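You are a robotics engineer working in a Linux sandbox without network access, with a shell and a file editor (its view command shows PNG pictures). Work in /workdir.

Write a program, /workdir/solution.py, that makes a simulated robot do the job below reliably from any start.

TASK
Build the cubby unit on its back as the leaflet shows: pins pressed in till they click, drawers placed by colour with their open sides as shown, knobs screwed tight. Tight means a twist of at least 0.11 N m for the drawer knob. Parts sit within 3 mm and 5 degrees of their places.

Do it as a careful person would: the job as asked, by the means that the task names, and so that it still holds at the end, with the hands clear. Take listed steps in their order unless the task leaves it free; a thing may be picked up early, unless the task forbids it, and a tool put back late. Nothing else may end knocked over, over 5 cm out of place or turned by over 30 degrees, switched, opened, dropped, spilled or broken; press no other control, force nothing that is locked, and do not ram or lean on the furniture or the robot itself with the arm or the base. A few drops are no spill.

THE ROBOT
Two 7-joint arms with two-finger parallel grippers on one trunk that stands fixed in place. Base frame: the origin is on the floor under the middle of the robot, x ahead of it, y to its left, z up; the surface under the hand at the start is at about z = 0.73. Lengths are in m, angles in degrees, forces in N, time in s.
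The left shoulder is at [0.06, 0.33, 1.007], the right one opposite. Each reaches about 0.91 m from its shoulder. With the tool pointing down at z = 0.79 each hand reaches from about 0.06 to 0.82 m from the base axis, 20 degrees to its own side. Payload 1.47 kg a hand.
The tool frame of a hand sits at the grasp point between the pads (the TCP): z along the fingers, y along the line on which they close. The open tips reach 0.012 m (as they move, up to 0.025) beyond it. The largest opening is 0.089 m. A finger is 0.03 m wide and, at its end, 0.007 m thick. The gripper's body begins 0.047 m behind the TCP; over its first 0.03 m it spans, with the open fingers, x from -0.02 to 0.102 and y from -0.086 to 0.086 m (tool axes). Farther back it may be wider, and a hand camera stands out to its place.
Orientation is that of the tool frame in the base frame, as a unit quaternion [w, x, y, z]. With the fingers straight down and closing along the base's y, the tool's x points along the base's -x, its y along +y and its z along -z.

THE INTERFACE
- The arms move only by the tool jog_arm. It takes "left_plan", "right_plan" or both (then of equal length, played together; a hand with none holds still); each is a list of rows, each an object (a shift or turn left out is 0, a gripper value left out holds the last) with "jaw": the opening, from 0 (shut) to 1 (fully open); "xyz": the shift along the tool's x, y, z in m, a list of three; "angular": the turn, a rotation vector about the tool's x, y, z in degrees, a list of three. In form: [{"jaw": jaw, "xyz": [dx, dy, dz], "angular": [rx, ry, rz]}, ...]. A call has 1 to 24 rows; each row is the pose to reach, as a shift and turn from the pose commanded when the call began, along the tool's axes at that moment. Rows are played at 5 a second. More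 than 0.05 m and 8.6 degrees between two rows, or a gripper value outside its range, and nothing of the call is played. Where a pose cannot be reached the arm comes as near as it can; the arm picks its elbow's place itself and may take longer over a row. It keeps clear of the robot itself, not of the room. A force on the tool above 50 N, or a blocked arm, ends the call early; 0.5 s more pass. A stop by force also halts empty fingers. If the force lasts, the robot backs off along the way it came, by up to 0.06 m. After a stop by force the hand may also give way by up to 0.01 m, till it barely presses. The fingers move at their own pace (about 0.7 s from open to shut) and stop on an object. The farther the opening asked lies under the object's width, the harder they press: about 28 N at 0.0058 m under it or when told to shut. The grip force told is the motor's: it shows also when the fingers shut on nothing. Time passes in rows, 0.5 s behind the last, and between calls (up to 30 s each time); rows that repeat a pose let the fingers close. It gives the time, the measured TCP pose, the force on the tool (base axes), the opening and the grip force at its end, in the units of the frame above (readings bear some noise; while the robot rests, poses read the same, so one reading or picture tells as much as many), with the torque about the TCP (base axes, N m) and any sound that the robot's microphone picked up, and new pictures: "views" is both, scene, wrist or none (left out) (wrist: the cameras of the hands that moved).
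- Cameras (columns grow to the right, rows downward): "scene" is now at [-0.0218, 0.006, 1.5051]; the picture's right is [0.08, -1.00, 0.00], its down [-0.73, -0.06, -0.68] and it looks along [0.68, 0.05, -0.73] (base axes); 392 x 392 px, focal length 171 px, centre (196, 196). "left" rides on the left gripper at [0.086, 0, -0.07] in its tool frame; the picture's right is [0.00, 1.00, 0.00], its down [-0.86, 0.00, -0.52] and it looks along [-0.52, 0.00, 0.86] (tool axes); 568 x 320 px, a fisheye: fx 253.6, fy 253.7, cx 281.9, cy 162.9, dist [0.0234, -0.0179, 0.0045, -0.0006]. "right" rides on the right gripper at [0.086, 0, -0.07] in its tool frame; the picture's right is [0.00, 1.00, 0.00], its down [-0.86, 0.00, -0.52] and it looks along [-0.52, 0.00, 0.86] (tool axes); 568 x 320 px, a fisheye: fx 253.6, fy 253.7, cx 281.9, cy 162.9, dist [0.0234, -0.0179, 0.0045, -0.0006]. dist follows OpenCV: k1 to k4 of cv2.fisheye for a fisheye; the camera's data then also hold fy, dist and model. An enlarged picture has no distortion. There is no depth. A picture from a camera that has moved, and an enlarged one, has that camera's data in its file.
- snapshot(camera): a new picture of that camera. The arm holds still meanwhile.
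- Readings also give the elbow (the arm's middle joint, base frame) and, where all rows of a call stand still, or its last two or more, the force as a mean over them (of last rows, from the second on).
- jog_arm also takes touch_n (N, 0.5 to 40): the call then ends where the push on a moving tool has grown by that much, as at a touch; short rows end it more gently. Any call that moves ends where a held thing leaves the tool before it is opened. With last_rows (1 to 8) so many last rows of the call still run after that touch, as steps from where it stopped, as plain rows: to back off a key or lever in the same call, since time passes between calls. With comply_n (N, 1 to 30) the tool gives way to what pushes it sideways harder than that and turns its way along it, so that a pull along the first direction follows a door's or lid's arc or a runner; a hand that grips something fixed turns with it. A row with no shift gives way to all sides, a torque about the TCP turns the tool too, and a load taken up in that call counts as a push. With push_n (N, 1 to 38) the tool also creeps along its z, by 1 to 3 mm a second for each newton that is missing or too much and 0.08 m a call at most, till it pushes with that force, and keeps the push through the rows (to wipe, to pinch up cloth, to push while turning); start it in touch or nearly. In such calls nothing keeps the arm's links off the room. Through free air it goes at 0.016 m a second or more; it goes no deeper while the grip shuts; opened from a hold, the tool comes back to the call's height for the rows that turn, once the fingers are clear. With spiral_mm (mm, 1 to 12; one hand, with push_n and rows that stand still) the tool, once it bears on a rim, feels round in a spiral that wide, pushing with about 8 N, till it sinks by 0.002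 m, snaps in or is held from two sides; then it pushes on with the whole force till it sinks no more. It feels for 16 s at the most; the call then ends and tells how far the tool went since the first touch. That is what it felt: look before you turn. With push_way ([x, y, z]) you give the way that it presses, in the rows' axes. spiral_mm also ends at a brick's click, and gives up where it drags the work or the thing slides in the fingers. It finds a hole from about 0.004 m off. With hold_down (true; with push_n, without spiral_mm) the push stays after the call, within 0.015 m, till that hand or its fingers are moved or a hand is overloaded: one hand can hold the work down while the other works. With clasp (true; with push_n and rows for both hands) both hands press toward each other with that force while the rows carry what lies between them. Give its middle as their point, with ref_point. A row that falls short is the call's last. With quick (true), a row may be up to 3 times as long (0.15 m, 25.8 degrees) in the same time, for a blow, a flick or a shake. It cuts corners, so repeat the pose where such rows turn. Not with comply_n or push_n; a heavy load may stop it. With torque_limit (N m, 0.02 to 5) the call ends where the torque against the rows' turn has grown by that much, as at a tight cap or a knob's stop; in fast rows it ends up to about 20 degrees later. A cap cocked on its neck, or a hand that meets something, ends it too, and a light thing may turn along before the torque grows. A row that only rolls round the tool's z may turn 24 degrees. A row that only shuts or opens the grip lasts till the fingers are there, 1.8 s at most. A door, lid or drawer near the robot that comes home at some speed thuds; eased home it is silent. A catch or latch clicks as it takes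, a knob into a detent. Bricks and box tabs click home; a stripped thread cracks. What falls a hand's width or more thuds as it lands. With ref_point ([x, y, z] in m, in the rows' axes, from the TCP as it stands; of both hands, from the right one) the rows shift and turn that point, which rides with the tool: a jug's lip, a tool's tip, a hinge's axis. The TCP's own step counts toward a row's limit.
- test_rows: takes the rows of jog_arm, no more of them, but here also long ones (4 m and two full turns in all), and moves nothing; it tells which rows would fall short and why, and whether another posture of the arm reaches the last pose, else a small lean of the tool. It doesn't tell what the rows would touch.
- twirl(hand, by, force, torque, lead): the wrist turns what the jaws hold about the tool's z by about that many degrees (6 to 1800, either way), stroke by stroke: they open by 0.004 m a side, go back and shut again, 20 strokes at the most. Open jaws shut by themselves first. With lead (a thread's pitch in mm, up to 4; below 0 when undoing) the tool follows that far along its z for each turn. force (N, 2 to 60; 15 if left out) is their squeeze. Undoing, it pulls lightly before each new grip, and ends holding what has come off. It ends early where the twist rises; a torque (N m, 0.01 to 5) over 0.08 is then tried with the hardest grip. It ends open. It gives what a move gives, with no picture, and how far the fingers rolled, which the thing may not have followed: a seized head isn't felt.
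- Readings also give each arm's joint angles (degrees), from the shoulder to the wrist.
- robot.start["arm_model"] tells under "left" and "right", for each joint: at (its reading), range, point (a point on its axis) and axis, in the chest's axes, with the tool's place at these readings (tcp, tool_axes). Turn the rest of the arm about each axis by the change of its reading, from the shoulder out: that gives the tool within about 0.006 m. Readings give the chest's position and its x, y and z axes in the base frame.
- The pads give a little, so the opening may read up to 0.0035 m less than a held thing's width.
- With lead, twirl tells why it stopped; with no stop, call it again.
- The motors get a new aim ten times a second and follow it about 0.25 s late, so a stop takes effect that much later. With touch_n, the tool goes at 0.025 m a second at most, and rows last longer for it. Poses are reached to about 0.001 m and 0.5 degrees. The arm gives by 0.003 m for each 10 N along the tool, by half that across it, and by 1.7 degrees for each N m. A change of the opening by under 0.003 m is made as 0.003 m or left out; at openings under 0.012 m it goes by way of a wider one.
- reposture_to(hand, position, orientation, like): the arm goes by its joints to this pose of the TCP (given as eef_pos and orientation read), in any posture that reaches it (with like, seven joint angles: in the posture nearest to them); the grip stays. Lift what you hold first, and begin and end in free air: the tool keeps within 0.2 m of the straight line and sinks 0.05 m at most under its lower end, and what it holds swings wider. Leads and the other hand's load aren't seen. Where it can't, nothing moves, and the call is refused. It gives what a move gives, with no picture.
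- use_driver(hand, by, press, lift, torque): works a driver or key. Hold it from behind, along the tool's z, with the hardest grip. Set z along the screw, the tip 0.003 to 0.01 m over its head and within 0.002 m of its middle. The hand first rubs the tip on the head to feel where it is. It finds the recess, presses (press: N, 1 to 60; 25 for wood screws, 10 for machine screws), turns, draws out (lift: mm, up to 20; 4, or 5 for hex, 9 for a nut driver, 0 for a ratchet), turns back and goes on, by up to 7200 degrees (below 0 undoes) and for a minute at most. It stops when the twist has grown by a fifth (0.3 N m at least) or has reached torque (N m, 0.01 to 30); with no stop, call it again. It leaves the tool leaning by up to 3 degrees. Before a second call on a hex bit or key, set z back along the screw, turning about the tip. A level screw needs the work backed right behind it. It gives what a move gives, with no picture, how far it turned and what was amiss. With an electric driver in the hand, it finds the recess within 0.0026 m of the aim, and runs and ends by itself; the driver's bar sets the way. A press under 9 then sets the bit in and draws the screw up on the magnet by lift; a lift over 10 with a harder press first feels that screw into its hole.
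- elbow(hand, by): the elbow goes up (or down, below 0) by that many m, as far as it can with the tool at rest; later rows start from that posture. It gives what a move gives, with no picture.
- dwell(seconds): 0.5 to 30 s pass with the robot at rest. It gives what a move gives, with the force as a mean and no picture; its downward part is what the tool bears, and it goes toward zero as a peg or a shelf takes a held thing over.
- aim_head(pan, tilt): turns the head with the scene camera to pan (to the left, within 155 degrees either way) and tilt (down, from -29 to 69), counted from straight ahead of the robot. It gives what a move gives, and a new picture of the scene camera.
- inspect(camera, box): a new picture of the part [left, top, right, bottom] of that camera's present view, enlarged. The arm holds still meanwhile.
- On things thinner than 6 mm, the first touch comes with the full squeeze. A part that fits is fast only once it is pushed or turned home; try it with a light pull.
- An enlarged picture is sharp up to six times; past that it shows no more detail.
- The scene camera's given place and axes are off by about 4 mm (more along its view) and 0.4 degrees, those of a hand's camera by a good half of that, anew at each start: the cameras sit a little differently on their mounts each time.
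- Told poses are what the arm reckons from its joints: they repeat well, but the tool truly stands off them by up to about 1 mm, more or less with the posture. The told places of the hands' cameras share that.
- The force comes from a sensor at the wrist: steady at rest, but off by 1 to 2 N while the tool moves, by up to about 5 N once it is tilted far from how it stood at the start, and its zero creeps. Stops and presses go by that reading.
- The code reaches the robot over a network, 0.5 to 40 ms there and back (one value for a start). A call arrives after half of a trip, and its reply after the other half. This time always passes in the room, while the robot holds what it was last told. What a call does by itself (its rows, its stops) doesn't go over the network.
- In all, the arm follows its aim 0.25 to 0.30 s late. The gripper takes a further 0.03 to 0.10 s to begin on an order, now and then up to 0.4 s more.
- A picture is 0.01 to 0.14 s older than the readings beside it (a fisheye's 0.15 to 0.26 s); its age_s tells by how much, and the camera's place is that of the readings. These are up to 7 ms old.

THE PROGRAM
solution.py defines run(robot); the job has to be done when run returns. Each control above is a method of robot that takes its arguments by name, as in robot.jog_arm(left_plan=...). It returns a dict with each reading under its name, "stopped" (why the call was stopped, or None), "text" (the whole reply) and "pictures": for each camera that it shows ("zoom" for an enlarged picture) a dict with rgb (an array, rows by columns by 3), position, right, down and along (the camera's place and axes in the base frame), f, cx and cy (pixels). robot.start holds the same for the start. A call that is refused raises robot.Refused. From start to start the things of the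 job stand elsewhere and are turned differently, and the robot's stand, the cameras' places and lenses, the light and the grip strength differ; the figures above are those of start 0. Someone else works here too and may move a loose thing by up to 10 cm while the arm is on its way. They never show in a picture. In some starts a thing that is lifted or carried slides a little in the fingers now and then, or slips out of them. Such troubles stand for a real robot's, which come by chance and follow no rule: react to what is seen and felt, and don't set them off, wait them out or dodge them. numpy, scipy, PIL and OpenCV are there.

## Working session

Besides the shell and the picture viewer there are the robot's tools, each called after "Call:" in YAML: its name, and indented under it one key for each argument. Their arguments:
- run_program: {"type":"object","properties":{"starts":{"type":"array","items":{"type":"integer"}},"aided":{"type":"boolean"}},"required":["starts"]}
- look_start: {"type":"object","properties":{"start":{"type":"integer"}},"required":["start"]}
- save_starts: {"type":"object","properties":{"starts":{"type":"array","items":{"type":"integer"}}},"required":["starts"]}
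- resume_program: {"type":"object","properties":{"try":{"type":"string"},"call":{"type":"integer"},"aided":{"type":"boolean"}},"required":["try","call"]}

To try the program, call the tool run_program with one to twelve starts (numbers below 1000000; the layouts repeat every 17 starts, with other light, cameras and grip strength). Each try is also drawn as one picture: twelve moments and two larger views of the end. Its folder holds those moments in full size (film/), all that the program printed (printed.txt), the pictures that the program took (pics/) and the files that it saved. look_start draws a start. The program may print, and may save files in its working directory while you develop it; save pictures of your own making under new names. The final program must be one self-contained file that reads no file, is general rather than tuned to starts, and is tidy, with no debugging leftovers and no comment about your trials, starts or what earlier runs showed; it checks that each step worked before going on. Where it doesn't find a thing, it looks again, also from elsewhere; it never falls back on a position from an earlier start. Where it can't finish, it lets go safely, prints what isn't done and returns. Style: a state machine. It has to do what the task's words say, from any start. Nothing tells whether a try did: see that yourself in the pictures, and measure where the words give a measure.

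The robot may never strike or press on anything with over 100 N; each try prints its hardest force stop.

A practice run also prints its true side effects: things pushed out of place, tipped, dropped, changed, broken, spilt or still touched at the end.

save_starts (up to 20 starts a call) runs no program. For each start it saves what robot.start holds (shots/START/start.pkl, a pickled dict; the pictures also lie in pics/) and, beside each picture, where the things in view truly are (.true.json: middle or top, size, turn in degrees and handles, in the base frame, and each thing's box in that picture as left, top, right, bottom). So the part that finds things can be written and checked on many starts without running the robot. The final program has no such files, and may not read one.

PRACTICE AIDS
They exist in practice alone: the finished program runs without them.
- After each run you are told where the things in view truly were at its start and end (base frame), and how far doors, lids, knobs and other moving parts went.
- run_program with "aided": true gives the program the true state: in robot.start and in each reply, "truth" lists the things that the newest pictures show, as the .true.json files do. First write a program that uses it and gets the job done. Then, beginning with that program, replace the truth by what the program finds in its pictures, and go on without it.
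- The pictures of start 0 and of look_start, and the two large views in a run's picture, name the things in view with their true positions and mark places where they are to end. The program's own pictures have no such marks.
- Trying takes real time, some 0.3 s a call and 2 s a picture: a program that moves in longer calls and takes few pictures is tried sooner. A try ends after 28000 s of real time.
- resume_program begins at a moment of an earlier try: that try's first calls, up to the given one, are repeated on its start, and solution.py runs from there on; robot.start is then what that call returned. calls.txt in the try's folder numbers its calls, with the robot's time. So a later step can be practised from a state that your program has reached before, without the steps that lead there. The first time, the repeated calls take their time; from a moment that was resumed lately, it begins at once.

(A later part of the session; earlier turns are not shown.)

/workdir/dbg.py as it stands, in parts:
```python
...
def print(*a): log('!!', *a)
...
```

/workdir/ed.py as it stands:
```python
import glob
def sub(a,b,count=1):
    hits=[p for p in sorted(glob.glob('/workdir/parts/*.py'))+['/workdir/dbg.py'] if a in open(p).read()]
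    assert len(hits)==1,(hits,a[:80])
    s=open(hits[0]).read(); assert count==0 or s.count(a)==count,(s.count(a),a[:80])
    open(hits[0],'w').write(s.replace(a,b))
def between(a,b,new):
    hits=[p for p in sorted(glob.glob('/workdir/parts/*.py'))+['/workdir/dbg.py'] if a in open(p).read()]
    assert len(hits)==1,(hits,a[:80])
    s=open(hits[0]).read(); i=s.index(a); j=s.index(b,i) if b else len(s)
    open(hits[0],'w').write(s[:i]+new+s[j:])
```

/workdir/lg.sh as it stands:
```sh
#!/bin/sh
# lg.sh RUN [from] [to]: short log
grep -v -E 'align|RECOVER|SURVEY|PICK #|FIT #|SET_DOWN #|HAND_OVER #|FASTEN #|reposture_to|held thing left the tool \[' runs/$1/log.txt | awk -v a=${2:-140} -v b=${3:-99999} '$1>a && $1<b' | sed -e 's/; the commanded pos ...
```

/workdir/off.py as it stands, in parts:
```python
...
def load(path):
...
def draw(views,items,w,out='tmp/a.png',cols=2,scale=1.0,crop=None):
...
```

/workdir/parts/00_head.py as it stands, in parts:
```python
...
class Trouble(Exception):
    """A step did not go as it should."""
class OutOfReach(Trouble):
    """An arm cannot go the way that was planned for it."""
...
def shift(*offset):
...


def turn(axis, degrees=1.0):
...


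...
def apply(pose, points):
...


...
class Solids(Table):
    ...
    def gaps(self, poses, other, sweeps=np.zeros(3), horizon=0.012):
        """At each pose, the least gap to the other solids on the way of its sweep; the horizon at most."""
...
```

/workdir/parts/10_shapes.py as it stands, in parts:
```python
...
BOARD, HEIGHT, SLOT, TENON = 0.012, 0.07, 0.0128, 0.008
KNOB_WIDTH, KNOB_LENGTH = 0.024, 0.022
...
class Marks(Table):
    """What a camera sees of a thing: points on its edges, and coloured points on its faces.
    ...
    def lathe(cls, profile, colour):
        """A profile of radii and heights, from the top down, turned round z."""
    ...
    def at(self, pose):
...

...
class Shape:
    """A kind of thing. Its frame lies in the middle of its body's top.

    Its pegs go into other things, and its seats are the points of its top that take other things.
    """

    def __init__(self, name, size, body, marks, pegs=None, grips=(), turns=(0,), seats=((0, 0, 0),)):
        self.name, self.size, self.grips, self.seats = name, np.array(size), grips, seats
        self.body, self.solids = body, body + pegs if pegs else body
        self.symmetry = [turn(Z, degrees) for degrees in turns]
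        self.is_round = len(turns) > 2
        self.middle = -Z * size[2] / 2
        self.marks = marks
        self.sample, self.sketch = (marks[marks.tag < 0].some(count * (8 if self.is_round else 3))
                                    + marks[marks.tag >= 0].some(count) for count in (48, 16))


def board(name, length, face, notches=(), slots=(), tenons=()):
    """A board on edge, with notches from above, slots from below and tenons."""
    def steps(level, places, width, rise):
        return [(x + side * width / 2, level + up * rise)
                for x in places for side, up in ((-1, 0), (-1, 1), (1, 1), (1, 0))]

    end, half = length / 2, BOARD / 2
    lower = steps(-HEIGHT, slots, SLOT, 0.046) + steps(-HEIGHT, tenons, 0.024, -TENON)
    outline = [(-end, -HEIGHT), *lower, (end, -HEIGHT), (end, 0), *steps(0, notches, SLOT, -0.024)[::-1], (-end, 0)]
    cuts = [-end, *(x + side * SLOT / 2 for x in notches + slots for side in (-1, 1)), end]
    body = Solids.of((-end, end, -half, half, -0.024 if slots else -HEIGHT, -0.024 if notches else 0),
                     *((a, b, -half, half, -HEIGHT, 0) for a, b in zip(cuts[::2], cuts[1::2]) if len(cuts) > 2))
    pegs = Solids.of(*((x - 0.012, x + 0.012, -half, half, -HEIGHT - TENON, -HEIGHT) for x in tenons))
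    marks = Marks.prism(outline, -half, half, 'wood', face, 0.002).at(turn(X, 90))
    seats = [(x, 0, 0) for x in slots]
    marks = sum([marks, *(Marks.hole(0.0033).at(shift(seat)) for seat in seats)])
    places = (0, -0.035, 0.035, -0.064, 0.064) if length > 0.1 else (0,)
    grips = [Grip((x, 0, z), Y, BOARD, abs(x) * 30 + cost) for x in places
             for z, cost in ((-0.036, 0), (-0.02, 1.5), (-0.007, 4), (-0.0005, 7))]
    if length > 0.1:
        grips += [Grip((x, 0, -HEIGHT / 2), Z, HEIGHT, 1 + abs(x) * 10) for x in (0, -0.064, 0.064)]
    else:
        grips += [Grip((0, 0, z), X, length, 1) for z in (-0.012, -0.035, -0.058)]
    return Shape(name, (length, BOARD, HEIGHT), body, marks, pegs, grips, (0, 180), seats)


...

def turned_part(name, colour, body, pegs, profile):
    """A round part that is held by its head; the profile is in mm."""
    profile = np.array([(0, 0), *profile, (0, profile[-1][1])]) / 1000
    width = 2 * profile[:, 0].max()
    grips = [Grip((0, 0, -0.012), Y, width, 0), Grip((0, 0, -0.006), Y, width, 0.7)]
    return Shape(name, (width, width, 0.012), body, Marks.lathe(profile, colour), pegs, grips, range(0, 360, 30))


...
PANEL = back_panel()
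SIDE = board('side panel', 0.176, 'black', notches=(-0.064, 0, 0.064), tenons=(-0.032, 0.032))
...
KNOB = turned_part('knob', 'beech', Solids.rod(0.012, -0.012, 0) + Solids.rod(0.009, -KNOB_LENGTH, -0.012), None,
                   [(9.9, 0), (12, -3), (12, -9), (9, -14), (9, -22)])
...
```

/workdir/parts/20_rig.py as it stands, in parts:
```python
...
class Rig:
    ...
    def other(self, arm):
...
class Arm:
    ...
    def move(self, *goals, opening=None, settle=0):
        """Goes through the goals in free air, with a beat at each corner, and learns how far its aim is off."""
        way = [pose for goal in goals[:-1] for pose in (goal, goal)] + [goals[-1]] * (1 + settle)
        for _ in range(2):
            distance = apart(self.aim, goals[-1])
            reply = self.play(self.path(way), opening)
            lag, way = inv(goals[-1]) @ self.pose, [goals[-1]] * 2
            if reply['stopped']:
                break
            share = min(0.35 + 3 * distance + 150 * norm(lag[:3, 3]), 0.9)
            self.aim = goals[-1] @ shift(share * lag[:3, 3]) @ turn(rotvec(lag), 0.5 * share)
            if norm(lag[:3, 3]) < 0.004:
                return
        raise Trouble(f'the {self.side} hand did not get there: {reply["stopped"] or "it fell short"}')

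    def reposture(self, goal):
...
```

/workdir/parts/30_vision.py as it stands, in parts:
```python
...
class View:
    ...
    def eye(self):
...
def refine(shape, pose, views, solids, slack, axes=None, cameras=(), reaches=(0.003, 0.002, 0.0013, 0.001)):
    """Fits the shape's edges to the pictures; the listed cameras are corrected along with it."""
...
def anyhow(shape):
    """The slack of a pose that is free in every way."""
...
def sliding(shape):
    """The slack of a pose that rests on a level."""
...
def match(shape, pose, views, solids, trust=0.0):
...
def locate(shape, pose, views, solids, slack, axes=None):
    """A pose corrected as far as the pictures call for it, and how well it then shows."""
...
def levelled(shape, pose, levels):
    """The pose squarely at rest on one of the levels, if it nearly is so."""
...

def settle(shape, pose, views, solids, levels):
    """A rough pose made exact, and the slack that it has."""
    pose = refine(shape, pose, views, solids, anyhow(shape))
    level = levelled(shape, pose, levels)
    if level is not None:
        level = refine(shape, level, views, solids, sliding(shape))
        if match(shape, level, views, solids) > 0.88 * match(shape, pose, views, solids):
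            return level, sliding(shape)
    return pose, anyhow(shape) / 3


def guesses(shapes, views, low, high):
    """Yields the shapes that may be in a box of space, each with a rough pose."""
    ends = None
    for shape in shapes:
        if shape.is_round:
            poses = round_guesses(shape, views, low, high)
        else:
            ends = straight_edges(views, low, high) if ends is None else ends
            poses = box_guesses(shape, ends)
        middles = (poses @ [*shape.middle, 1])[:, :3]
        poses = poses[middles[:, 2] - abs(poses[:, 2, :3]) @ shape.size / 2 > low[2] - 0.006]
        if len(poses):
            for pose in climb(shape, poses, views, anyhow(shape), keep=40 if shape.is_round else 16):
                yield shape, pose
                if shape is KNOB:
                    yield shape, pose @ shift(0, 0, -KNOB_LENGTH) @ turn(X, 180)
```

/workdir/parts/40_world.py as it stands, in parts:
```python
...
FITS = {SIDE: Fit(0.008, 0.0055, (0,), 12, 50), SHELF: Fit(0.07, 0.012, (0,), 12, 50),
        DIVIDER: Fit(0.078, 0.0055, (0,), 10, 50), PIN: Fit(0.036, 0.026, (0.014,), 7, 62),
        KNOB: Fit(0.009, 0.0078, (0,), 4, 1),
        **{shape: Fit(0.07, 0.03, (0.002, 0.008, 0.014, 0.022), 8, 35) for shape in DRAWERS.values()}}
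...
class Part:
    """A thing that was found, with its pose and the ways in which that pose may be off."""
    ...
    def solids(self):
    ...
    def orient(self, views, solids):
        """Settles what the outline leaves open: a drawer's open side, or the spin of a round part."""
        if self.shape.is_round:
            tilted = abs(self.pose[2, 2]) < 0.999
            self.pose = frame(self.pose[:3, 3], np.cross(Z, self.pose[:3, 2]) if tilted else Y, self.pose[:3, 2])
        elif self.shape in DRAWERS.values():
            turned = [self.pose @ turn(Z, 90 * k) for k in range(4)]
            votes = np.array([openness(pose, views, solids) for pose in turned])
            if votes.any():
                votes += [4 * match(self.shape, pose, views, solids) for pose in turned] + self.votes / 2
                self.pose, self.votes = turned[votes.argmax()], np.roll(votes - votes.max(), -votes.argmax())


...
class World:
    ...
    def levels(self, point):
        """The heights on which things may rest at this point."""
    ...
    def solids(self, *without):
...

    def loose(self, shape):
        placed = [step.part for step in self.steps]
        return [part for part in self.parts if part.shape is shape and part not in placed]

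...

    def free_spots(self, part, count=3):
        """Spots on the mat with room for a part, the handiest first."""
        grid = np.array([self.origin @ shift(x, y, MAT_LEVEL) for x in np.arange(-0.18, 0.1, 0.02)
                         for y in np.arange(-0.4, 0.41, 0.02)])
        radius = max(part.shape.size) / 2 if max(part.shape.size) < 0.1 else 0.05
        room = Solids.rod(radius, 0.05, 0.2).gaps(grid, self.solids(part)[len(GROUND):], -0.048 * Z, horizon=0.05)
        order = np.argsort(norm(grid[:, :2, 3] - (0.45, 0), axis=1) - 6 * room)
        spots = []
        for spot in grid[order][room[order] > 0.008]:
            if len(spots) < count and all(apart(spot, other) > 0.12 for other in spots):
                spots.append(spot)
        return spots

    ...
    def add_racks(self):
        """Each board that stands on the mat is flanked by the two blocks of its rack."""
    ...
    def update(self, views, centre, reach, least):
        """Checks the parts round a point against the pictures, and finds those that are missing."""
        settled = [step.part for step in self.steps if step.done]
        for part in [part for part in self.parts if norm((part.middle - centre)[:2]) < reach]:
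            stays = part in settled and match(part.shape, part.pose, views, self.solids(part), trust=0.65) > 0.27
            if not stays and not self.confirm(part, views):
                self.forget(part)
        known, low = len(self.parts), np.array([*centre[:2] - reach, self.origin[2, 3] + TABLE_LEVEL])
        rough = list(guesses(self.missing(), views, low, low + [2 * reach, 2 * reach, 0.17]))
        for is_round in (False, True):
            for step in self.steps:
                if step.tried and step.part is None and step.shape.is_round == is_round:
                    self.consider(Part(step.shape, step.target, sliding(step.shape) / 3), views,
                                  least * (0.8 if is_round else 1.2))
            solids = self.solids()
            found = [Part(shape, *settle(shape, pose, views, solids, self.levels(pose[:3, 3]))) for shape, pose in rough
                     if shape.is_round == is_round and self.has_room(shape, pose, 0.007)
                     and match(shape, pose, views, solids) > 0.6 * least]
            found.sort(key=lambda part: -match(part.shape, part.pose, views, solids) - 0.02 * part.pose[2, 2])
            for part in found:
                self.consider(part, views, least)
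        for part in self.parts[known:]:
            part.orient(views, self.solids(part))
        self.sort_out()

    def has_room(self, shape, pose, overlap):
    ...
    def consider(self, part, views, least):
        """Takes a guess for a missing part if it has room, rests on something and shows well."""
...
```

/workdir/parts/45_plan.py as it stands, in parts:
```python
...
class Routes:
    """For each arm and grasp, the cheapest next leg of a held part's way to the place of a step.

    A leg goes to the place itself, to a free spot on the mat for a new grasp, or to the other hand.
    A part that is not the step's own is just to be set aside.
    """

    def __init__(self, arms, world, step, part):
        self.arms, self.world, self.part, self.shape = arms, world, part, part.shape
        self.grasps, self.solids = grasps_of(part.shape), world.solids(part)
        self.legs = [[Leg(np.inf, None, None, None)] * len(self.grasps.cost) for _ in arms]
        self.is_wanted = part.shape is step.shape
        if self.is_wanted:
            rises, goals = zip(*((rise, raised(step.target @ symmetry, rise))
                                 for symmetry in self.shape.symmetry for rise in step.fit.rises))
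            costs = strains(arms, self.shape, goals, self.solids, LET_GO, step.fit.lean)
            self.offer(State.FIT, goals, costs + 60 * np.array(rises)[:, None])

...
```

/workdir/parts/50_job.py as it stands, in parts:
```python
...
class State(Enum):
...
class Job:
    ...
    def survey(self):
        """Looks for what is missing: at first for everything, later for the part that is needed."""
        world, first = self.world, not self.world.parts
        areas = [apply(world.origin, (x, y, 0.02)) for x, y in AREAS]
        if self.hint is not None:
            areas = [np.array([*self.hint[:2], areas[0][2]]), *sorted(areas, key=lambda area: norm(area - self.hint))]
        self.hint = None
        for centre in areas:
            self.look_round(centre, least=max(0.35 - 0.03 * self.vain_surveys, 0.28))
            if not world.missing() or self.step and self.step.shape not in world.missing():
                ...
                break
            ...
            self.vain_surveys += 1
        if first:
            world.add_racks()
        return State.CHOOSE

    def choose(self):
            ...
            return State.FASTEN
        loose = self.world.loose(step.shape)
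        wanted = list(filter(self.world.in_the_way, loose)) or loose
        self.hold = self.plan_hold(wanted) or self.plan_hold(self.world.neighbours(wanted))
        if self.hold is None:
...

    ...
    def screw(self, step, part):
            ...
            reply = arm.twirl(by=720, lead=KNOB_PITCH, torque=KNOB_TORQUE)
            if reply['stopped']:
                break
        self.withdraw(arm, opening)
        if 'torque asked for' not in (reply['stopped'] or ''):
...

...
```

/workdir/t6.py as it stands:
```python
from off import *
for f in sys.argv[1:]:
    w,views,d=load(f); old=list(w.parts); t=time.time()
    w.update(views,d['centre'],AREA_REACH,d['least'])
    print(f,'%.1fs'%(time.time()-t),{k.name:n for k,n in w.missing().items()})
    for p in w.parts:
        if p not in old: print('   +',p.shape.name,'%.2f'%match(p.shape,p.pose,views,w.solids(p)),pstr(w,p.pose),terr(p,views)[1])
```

```bash
cd /workdir; ./lg.sh 022_start39; echo; ./lg.sh 022_start36
```

```text
 145.6 update [23, 24, 25, 26] [-30. 290. 20.] y-0 t0.0 missing {'divider': 3}
 145.6 + shelf board 0.65 [ 31.6 300.3 58. ] y90 t0.0 ERR[-0.3 0.3 -0.1] ty-90.0 tt0
 145.6 + side panel 0.63 [-88.8 270.1 66. ] y90 t0.0 ERR[-0.5 -0.1 -0.1] ty0.0 tt0
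 145.6 + shelf board 0.63 [ 91.2 300.2 58. ] y90 t0.0 ERR[-0.6 0.4 -0.1] ty-90.0 tt0
 145.6 + shelf board 0.58 [-28.4 300.3 58. ] y-90 t0.0 ERR[-0.2 0.2 -0.1] ty-90.0 tt0
 145.6 + side panel 0.58 [-148.6 270.1 66. ] y90 t0.0 ERR[-0.3 -0.3 -0.1] ty0.0 tt0
 165.9 update [27, 28, 29, 30] [-100. -0. 20.] y-0 t0.0 missing {}
 165.9 + divider 0.60 [-158.8 -95.2 66. ] y89 t0.0 ERR[ 0.1 -0.6 -0.1] ty0.0 tt0
 165.9 + divider 0.60 [-159.3 94.8 66. ] y-89 t0.0 ERR[-0.7 -0.6 -0.1] ty0.0 tt0
 165.9 + divider 0.58 [-159.3 0.1 66. ] y90 t0.0 ERR[-0.5 -0.2 -0.1] ty0.0 tt0
 165.9 STEP 0 side panel left [-148.6 270.1 66. ] y90 t0.0 lean 0 roll -88 g [ 0. 0. -15.1] w12 FIT 0.0
 179.2 leg FIT [ 0. -100. 70.] y180 t0.0 0.0
 183.9 INJECTED DROP at [-36.8 -7.2 152.3] y-22 t179.9
 183.9 !! FIT: the left hand did not get there: dropped
 202.4 update [32, 33, 34, 35] [-36.8 -7.2 20. ] y-0 t0.0 missing {}
 202.4 + side panel 0.53 [-141.1 62.5 18. ] y101 t81.9 ERR[-4.5 -1. 1.8] ty3.0 tt83
 202.4 STEP 0 side panel left [-88.8 270.1 66. ] y90 t0.0 lean 0 roll -88 g [ 0. 0. -15.1] w12 FIT 0.0
 215.6 leg FIT [ 0. -100. 70.] y180 t0.0 0.0
 227.2 STEP 1 divider left [-158.9 1.1 66. ] y90 t0.0 lean 0 roll -44 g [ 0. 0. -15.1] w12 SET_DOWN 6.0
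 246.1 leg SET_DOWN [-120. 380. 66.] y90 t0.0 6.0
 252.6 #176 jog_arm {'touch_n': 4} stopped in row 7 (left hand): touch [] tcp [-119.7 380.4 51. ] w12.0
 254.7 STEP 1 divider left [-158.7 95.5 66. ] y-89 t0.0 lean 0 roll 35 g [0. 0. 6.5] w51 SET_DOWN 6.0
 266.7 leg SET_DOWN [-180. 200. 66.] y0 t0.0 6.0
 273.3 #193 jog_arm {'touch_n': 4} stopped in row 7 (left hand): touch [] tcp [-178.5 199.8 72.2] w50.8
 275.4 STEP 1 side panel right [-141.3 63.3 18. ] y101 t81.9 lean 18 roll 48 g [ 70. -16.4 -35. ] w70 HAND_OVER 11.3
 291.1 leg HAND_OVER [-12.8 -33.8 343.6] y-44 t60.0 11.3
 306.9 leg FIT [ -0. 100. 70.] y0 t0.0 0.3
 321.1 STEP 2 shelf board left [-29.5 300.4 57.9] y-90 t0.0 lean 0 roll 87 g [ 0. 0. -15.1] w12 FIT 0.0
 335.7 leg FIT [64. -0. 70.] y90 t0.0 0.0
 339.2 INJECTED DROP at [-13.8 250.2 133.9] y60 t179.9
 339.2 !! FIT: the left hand did not get there: dropped
 355.7 update [57, 58, 59, 60] [-13.9 250.2 19.8] y-0 t0.0 missing {}
 355.7 + shelf board 0.68 [-98.5 290.6 18.3] y83 t88.2 ERR[-0.5 -1.1 1.1] ty-97.0 tt90
 355.7 STEP 2 shelf board left [ 30.4 300. 57.9] y90 t0.0 lean 0 roll -92 g [ 0. 0. -15.1] w12 FIT 0.0
 369.1 leg FIT [64. -0. 70.] y90 t0.0 0.0
 383.4 #280 jog_arm {'touch_n': 12} stopped in row 6 (left hand): touch [] tcp [64.5 -1.4 59.3] w12.0
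 397.8 #289 jog_arm {'touch_n': 28} stopped in row 14 (left hand): touch [] tcp [64.9 -0.3 94.1] w0.0
 399.6 STEP 3 shelf board left [ 89.4 300.1 57.8] y90 t0.0 lean 0 roll -92 g [ 0. 0. -15.1] w12 FIT 0.0
 409.9 leg FIT [ 0. -0. 70.] y90 t0.0 0.0
 413.8 INJECTED DROP at [ 38.3 128.4 150.6] y-90 t179.8
 413.8 !! FIT: the left hand did not get there: dropped
 425.8 update [67, 68, 69, 70] [ 38.2 128.4 19.8] y-0 t0.0 missing {}
 425.8 + shelf board 0.69 [ 0.6 257.7 15.9] y89 t88.3 ERR[-0.3 -0.3 1.9] ty-91.0 tt90
 425.8 STEP 3 shelf board left [ 0.6 257.7 15.9] y89 t88.3 lean 10 roll -86 g [-60.3 -13.8 -35. ] w70 HAND_OVER 11.5
 440.8 leg HAND_OVER [-25.8 -75.8 343.6] y-166 t60.0 11.5
 456.1 leg FIT [ 0. -0. 70.] y-90 t0.0 0.5
 479.4 STEP 4 shelf board left [-98.8 289.3 18.3] y83 t88.2 lean 2 roll -88 g [-64. -14.3 -35. ] w70 HAND_OVER 11.8
 500.8 INJECTED DROP at [-71.7 221.8 118.6] y-97 t178.2
 500.8 !! PICK: the left hand did not get there: dropped
 514.7 update [81, 82, 83, 84] [-70.4 221.8 19.8] y0 t0.0 missing {}
 514.7 + shelf board 0.69 [-99.9 288.5 17.2] y84 t89.0 ERR[ 0.5 -0.4 0.5] ty-96.0 tt90
 514.7 STEP 4 shelf board left [-99.9 288.5 17.2] y84 t89.0 lean 15 roll -97 g [-60.3 -13.8 -35. ] w70 HAND_OVER 11.5
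 529.5 leg HAND_OVER [-24.2 -77.1 343.6] y-166 t60.0 11.5
 543.6 leg FIT [-64. 0. 70.] y-90 t0.0 0.5
 560.5 #418 jog_arm {'touch_n': 12} stopped in row 4 (right hand): touch [] tcp [-62.2 -5.2 78.1] w12.0
 575.3 FINISH #428
 586.3 !! Not done: locking pin, locking pin, locking pin, locking pin, divider, divider, divider, green drawer, blue drawer, yellow drawer, red drawe

 148.1 update [23, 24, 25, 26] [-30. 290. 20.] y-0 t0.0 missing {'divider': 3}
 148.1 + shelf board 0.61 [ 31. 300.1 58. ] y90 t0.0 ERR[ 1.1 -0.1 -0. ] ty-90.0 tt0
 148.1 + shelf board 0.62 [ 90.5 299.9 58. ] y-90 t0.0 ERR[ 0.7 -0.2 -0. ] ty-90.0 tt0
 148.1 + shelf board 0.59 [-28.9 300.3 58. ] y-90 t0.0 ERR[ 1.2 -0.1 -0. ] ty-90.0 tt0
 148.1 + side panel 0.60 [-149. 270.2 66. ] y90 t0.0 ERR[ 1.2 -0.4 -0. ] ty0.0 tt0
 148.1 + side panel 0.59 [-88.8 270. 66. ] y90 t0.0 ERR[ 1.4 -0.4 -0. ] ty0.0 tt0
 169.3 update [27, 28, 29, 30] [-100. 0. 20.] y-0 t0.0 missing {}
 169.3 + divider 0.61 [-159.8 0.3 66. ] y-90 t0.0 ERR[ 1. -0.3 -0. ] ty0.0 tt0
 169.3 + divider 0.61 [-159.7 -94.3 66. ] y90 t0.0 ERR[ 1.3 0. -0. ] ty0.0 tt0
 169.3 + divider 0.60 [-159.6 95.2 66. ] y90 t0.0 ERR[ 1. -0.5 -0. ] ty0.0 tt0
 169.3 STEP 0 side panel left [-88.8 270. 66. ] y90 t0.0 lean 0 roll -87 g [ 35. 0. -15.1] w12 FIT 0.4
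 182.8 leg FIT [ -0. -100. 70.] y180 t0.0 0.4
 185.7 INJECTED DROP at [-80.6 237.6 130.3] y-75 t179.9
 185.7 !! FIT: the left hand did not get there: dropped
 198.2 update [32, 33, 34, 35] [-80.6 237.5 19.9] y-0 t0.0 missing {}
 198.2 + side panel 0.63 [-144.4 281.8 44. ] y-91 t62.1 ERR[ 0.7 -0. 2.6] ty15.0 tt62
 198.2 STEP 0 side panel left [-156.5 269.8 65.9] y90 t0.0 lean 0 roll -91 g [64. 0. 13.9] w12 FIT 0.4
 211.6 leg FIT [ -0. -100. 70.] y180 t0.0 0.4
 225.3 STEP 1 side panel left [-144.3 282.9 44. ] y-91 t62.1 lean 60 roll -42 g [ 40.4 0. -15.9] w12 FIT 1.5
 232.2 confirm side panel [41] False 0.11>0.11 d [0. 0. 0.] rot 0.0 [-144.3 282.9 44. ] y-91 t62.1 ERR[ 3.7 3. 11.6] ty77.0 tt90
 232.2 !! PICK: the side panel is not where it was
 248.6 update [42, 43, 44, 45] [-238.7 221.2 19.9] y-0 t0.0 missing {}
 248.6 + side panel 0.50 [-152.5 276.2 15.4] y90 t91.5 ERR[ 0.6 -0.5 0.3] ty77.0 tt90
 248.6 STEP 1 side panel left [-152.5 276.2 15.4] y90 t91.5 lean 2 roll -74 g [-64. -14.3 -35. ] w70 HAND_OVER 12.0
 262.9 leg HAND_OVER [-125.6 -24.6 343.5] y-166 t60.0 12.0
 276.8 leg FIT [ 0. 100. 70.] y180 t0.0 0.6
 296.5 STEP 2 shelf board left [ 30.1 299. 58. ] y90 t0.0 lean 15 roll -94 g [ 5.4 0. -15.9] w12 FIT 0.3
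 317.4 leg FIT [64. 0. 70.] y90 t0.0 0.3
 322.6 INJECTED DROP at [ 49.9 133.8 149.8] y-90 t165.1
 322.6 !! FIT: the left hand did not get there: dropped
 335.1 update [56, 57, 58, 59] [ 49.8 133.8 19.9] y-0 t0.0 missing {}
 335.1 + shelf board 0.56 [ 37. 250.5 8.6] y90 t118.6 ERR[ 1. -0.3 0.3] ty-90.0 tt60
 335.1 STEP 2 shelf board left [-29.7 299.3 58. ] y-90 t0.0 lean 0 roll 101 g [64. 0. 20.4] w12 FIT 0.3
 346.4 leg FIT [64. 0. 70.] y90 t0.0 0.3
 366.6 STEP 3 shelf board left [ 36.8 250.8 8.5] y90 t118.6 lean 61 roll 94 g [-58.6 0. -56.1] w12 HAND_OVER 15.9
 377.6 confirm shelf board [65] False 0.23>0.23 d [0. 0. 0.] rot 0.0 [ 36.8 250.8 8.5] y90 t118.6 ERR[ 5. -0.3 12.3] ty-90.0 tt90
 377.6 !! PICK: the shelf board is not where it was
 413.4 update [66, 67, 68, 69] [-130. -290. 20.] y-0 t0.0 missing {'shelf board': 1}
 435.6 update [70, 71, 72, 73] [ 90. -290. 20.] y-0 t0.0 missing {'shelf board': 1}
 453.4 update [74, 75, 76, 77] [-30. 290. 20.] y-0 t0.0 missing {}
 453.4 + shelf board 0.66 [-33. 250.1 13.7] y-90 t89.8 ERR[ 1. -0.2 0.7] ty-90.0 tt90
 453.4 STEP 3 shelf board left [-33. 250.1 13.7] y-90 t89.8 lean 10 roll -93 g [-67.7 13.8 -35. ] w70 HAND_OVER 11.4
 467.5 leg HAND_OVER [-142.1 -16.7 356.4] y-27 t30.0 11.4
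 481.1 leg FIT [ 0. -0. 70.] y90 t0.0 0.0
 504.3 STEP 4 shelf board left [ 89.1 300. 57.9] y-90 t0.0 lean 0 roll 93 g [ 0. 0. -15.1] w12 FIT 0.0
 519.2 leg FIT [-64. -0. 70.] y90 t0.0 0.0
 522.1 INJECTED DROP at [ 89.1 299.8 144.9] y90 t179.9
 522.1 !! FIT: the left hand did not get there: dropped
 539.4 update [88, 89, 90, 91] [ 89. 299.7 19.7] y-0 t0.0 missing {}
 539.4 + shelf board 0.64 [ 90.2 300. 57.8] y-90 t0.0 ERR[ 0.7 -0.2 -0.1] ty-90.0 tt0
 539.4 STEP 4 shelf board left [ 90.2 300. 57.8] y-90 t0.0 lean 0 roll 93 g [ 0. 0. -15.1] w12 FIT 0.0
 551.7 leg FIT [-64. -0. 70.] y90 t0.0 0.0
 572.4 FINISH #414
 580.7 !! Not done: locking pin, locking pin, locking pin, locking pin, divider, divider, divider, green drawer, blue drawer, yellow drawer, red drawe
```

```bash
cd /workdir; awk '$1>376 && $1<414' runs/022_start36/log.txt | cut -c1-260; python - <<'E'
from off import *
w,views,d=load('runs/022_start38/u032.pkl'); v2=load('runs/022_start38/u036.pkl')[1]
pose=w.origin@shift(-.1079,.1672,.066)@turn(Z,115)
print([t for t in views[0].truth if 'side' in t['name']])
draw(views+v2,[(SIDE,pose)],w,cols=4,scale=.7,crop=(apply(pose,SIDE.middle),.13))
E
```

```text
 377.6   confirm shelf board [65] False 0.23>0.23 d [0. 0. 0.] rot 0.0 [ 36.8 250.8   8.5] y90 t118.6 ERR[ 5.  -0.3 12.3] ty-90.0 tt90
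 377.6 !! PICK: the shelf board is not where it was
 377.6 RECOVER #272
 379.8 SURVEY #274
 387.6 !! SURVEY: the left hand did not get there: it fell short
 387.6 RECOVER #279
 387.6 SURVEY #279
 392.9    #281 reposture_to {'like': [26.650925691678026, 0.0, 0.0, 110.0, 0.0, 70.0, -79.4999211434491]}  [] tcp [-151.7  176.   285.6] w88.3 [27.0, -19.2, -1.0, 126.4, -8.3, 65.9, -76.8]
 413.4   update [66, 67, 68, 69] [-130. -290.   20.] y-0 t0.0 cpu 2 missing {'shelf board': 1}
[{'name': 'side panel', 'centre': [0.431, 0.169, 0.783], 'size': [0.012, 0.176, 0.078], 'yaw': 25.0, 'tilt': 3, 'foot_top_z': [0.74, 0.826]}, {'name': 'side panel', 'centre': [0.45, 0.27, 0.781], 'size': [0.012, 0.176, 0.078], 'yaw': 0.0, 'tilt': 0, 'foot_top_z': [0.742, 0.82]}]
```

View /workdir/tmp/a.png

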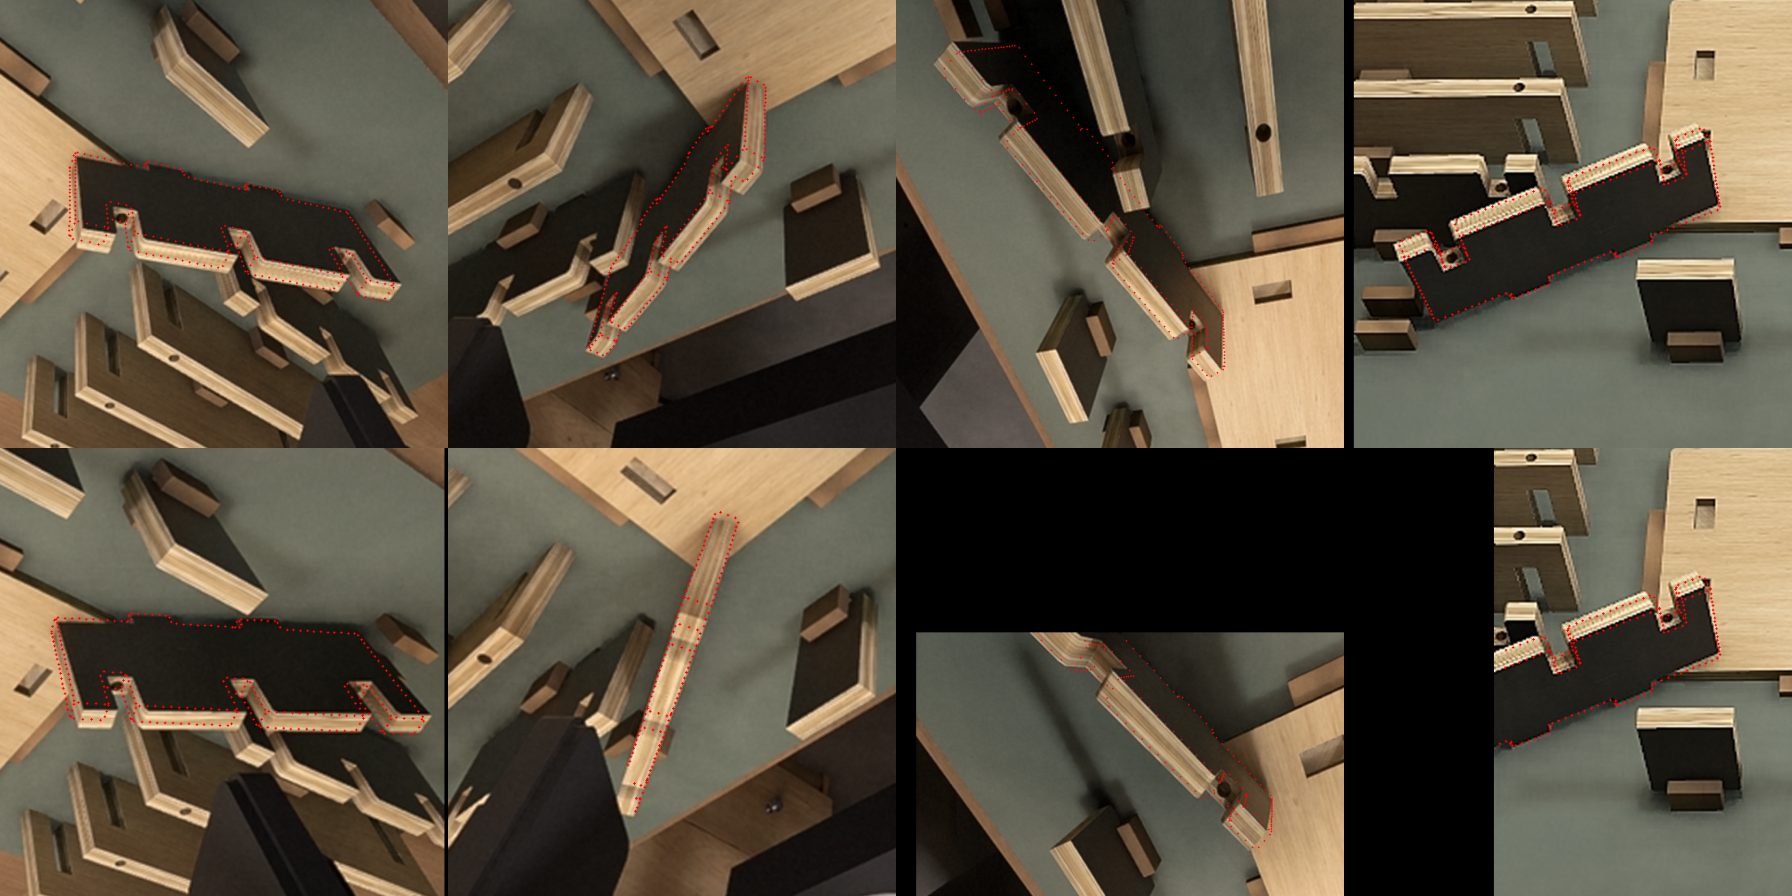

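```bash
cd /workdir; sed -n 274,280p runs/022_start36/calls.txt | cut -c1-220; python - <<'E'
from ed import *
sub('''    Its pegs go into other things, and its seats are the points of its top that take other things.
    """

    def __init__(self, name, size, body, marks, pegs=None, grips=(), turns=(0,), seats=((0, 0, 0),)):
        self.name, self.size, self.grips, self.seats = name, np.array(size), grips, seats
''','''    Its pegs go into other things, and its seats are the points of its top that take other things.
    Its flips are the motions that turn it upside down and yet leave its outline much the same.
    """

    def __init__(self, name, size, body, marks, pegs=None, grips=(), turns=(0,), seats=((0, 0, 0),), flips=()):
        self.name, self.size, self.grips, self.seats, self.flips = name, np.array(size), grips, seats, flips
''')
sub('''    return Shape(name, (length, BOARD, HEIGHT), body, marks, pegs, grips, (0, 180), seats)
''','''    return Shape(name, (length, BOARD, HEIGHT), body, marks, pegs, grips, (0, 180), seats,
                 [shift(0, 0, -HEIGHT) @ turn(X, 180)])
''')
sub('''def turned_part(name, colour, body, pegs, profile):''','''def turned_part(name, colour, body, pegs, profile):''')
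sub('''    return Shape(name, (width, width, 0.012), body, Marks.lathe(profile, colour), pegs, grips, range(0, 360, 30))
''','''    return Shape(name, (width, width, 0.012), body, Marks.lathe(profile, colour), pegs, grips, range(0, 360, 30),
                 flips=[] if pegs else [shift(0, 0, profile[-1, 1]) @ turn(X, 180)])
''')
sub('''                yield shape, pose
                if shape is KNOB:
                    yield shape, pose @ shift(0, 0, -KNOB_LENGTH) @ turn(X, 180)
''','''                yield from ((shape, pose @ flip) for flip in (np.eye(4), *shape.flips))
''')
between('def settle(','def guesses(','''def settle(shape, pose, views, solids, levels):
    """Yields a rough pose made exact, freely and at rest on a level, each time with its merit and its slack."""
    pose = refine(shape, pose, views, solids, anyhow(shape))
    yield 0.88 * match(shape, pose, views, solids) + 0.02 * pose[2, 2], pose, anyhow(shape) / 3
    pose = levelled(shape, pose, levels)
    if pose is not None:
        pose = refine(shape, pose, views, solids, sliding(shape))
        yield match(shape, pose, views, solids) + 0.02 * pose[2, 2], pose, sliding(shape)


''')
between('''            found = [Part(shape, *settle(''','''        for part in self.parts[known:]:''','''            found = [(merit, Part(shape, exact, slack)) for shape, pose in rough
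                     if shape.is_round == is_round and self.has_room(shape, pose, 0.007)
                     and match(shape, pose, views, solids) > 0.6 * least
                     for merit, exact, slack in settle(shape, pose, views, solids, self.levels(pose[:3, 3]))]
            for _, part in sorted(found, key=lambda guess: -guess[0]):
                self.consider(part, views, least)
''')
sub('''        """Settles what the outline leaves open: a drawer's open side, or the spin of a round part."""
''','''        """Settles what the outline leaves open: which end is up, a drawer's open side, or a round part's spin."""
        for flip in self.shape.flips if views else ():
            flipped = refine(self.shape, self.pose @ flip, views, solids, self.slack / 3)
            if match(self.shape, flipped, views, solids) > match(self.shape, self.pose, views, solids) + 0.05:
                self.pose = flipped
''')
between('''    def loose(self, shape):''','''    def free_spots''','''    def loose(self):
        placed = [step.part for step in self.steps]
        return [part for part in self.parts if part.shape in FITS and part not in placed]

    def strays(self):
        """The loose parts that lie over the back panel."""
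        panel = PANEL.solids.at(self.origin)
        return [part for part in self.loose() if part.solids.gaps(np.eye(4)[None], panel, -0.2 * Z)[0] < -0.002]

    def neighbours(self, parts):
        """The other loose parts that are close to these."""
        return [other for other in self.loose() if other not in parts
                and any(other.solids.gaps(np.eye(4)[None], part.solids, horizon=0.03)[0] < 0.02 for part in parts)]

''')
sub('''        loose = self.world.loose(step.shape)
        wanted = list(filter(self.world.in_the_way, loose)) or loose
''','''        wanted = self.world.strays() or [part for part in self.world.loose() if part.shape is step.shape]
''')
sub('''    A part that is not the step's own is just to be set aside.''','''    A part that the step does not take, or not while others lie on the unit, is just to be set aside.''')
sub('''        self.is_wanted = part.shape is step.shape
''','''        self.is_wanted = part.shape is step.shape and set(world.strays()) <= {part}
''')
sub('''        self.hint = None
        for centre in areas:''','''        for centre in areas:''')
sub('''        if first:
            world.add_racks()
        return State.CHOOSE''','''        if first:
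            world.add_racks()
        self.hint = None
        return State.CHOOSE''')
sub('''            if reply['stopped']:
                break
            share = min(''','''            if reply['stopped']:
                raise Trouble(f'the {self.side} hand was stopped: {reply["stopped"]}')
            share = min(''')
sub('''        raise Trouble(f'the {self.side} hand did not get there: {reply["stopped"] or "it fell short"}')
''','''        self.mishaps.append(goals[-1])
        raise OutOfReach(f'the {self.side} hand fell short')
''')
E
cat > t27.py <<'E'
from off import *
from multiprocessing import Pool
def one(f):
    w,views,d=load(f); p=w.parts[d['part']]
    if not p.shape.flips: return None
    sol=w.solids(p); pose,s=locate(p.shape,p.pose,views,sol,p.slack,d['axes'])
    fl=refine(p.shape,pose@p.shape.flips[0],views,sol,p.slack/3)
    return f,p.shape.name,len(views),match(p.shape,pose,views,sol),match(p.shape,fl,views,sol)
if __name__=='__main__':
    F=sorted(glob.glob('runs/022_start38/c0[45]*.pkl')+glob.glob('runs/021_start3[0134]/c*.pkl'))
    with Pool(2) as P: R=[r for r in P.map(one,F,4) if r]
    R.sort(key=lambda r:r[3]-r[4]); print(len(R))
    for r in R[:24]: print(r[0][5:],r[1],r[2],'%.2f %.2f'%r[3:])
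E
export OMP_NUM_THREADS=1 OPENBLAS_NUM_THREADS=1; time python t27.py; python t6.py runs/022_start38/u032.pkl runs/022_start38/u036.pkl
```

```text
274 379.8 s jog_arm
275 379.9 s test_rows
276 380.9 s jog_arm
277 385.5 s jog_arm
278 386.9 s jog_arm
279 387.6 s jog_arm
280 388.4 s jog_arm
168
022_start38/c041.pkl side panel 2 0.26 0.52
022_start38/c047.pkl side panel 2 0.23 0.45
022_start38/c045.pkl side panel 2 0.29 0.50
022_start38/c043.pkl side panel 2 0.36 0.41
022_start38/c049.pkl side panel 2 0.53 0.56
021_start31/c105.pkl divider 2 0.38 0.40
022_start38/c040.pkl side panel 1 0.49 0.51
021_start30/c064.pkl shelf board 2 0.41 0.42
021_start31/c089.pkl shelf board 2 0.37 0.38
021_start31/c093.pkl shelf board 2 0.37 0.37
021_start31/c091.pkl shelf board 2 0.38 0.38
021_start30/c039.pkl side panel 2 0.53 0.54
021_start31/c095.pkl shelf board 2 0.38 0.38
021_start33/c099.pkl divider 2 0.46 0.46
021_start30/c078.pkl divider 1 0.49 0.49
021_start34/c090.pkl divider 1 0.49 0.48
021_start33/c091.pkl divider 1 0.52 0.51
021_start30/c088.pkl divider 1 0.48 0.48
021_start31/c099.pkl divider 1 0.48 0.47
021_start30/c083.pkl divider 1 0.48 0.47
021_start31/c050.pkl shelf board 2 0.51 0.50
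021_start34/c080.pkl divider 1 0.50 0.49
021_start33/c084.pkl divider 1 0.52 0.50
021_start31/c104.pkl divider 1 0.47 0.45
runs/022_start38/u032.pkl 1.4s {}
   + side panel 0.59 [-109.6  170.2   68.3] y115 t2.1 ERR[-0.   0.1  1.3] ty25.0 tt3
runs/022_start38/u036.pkl 1.8s {}
   + side panel 0.59 [-109.6  170.1   68.2] y115 t2.4 ERR[ 0.1 -0.2  1.4] ty25.0 tt3
real	0m21.110s
user	0m39.737s
sys	0m1.529s
```

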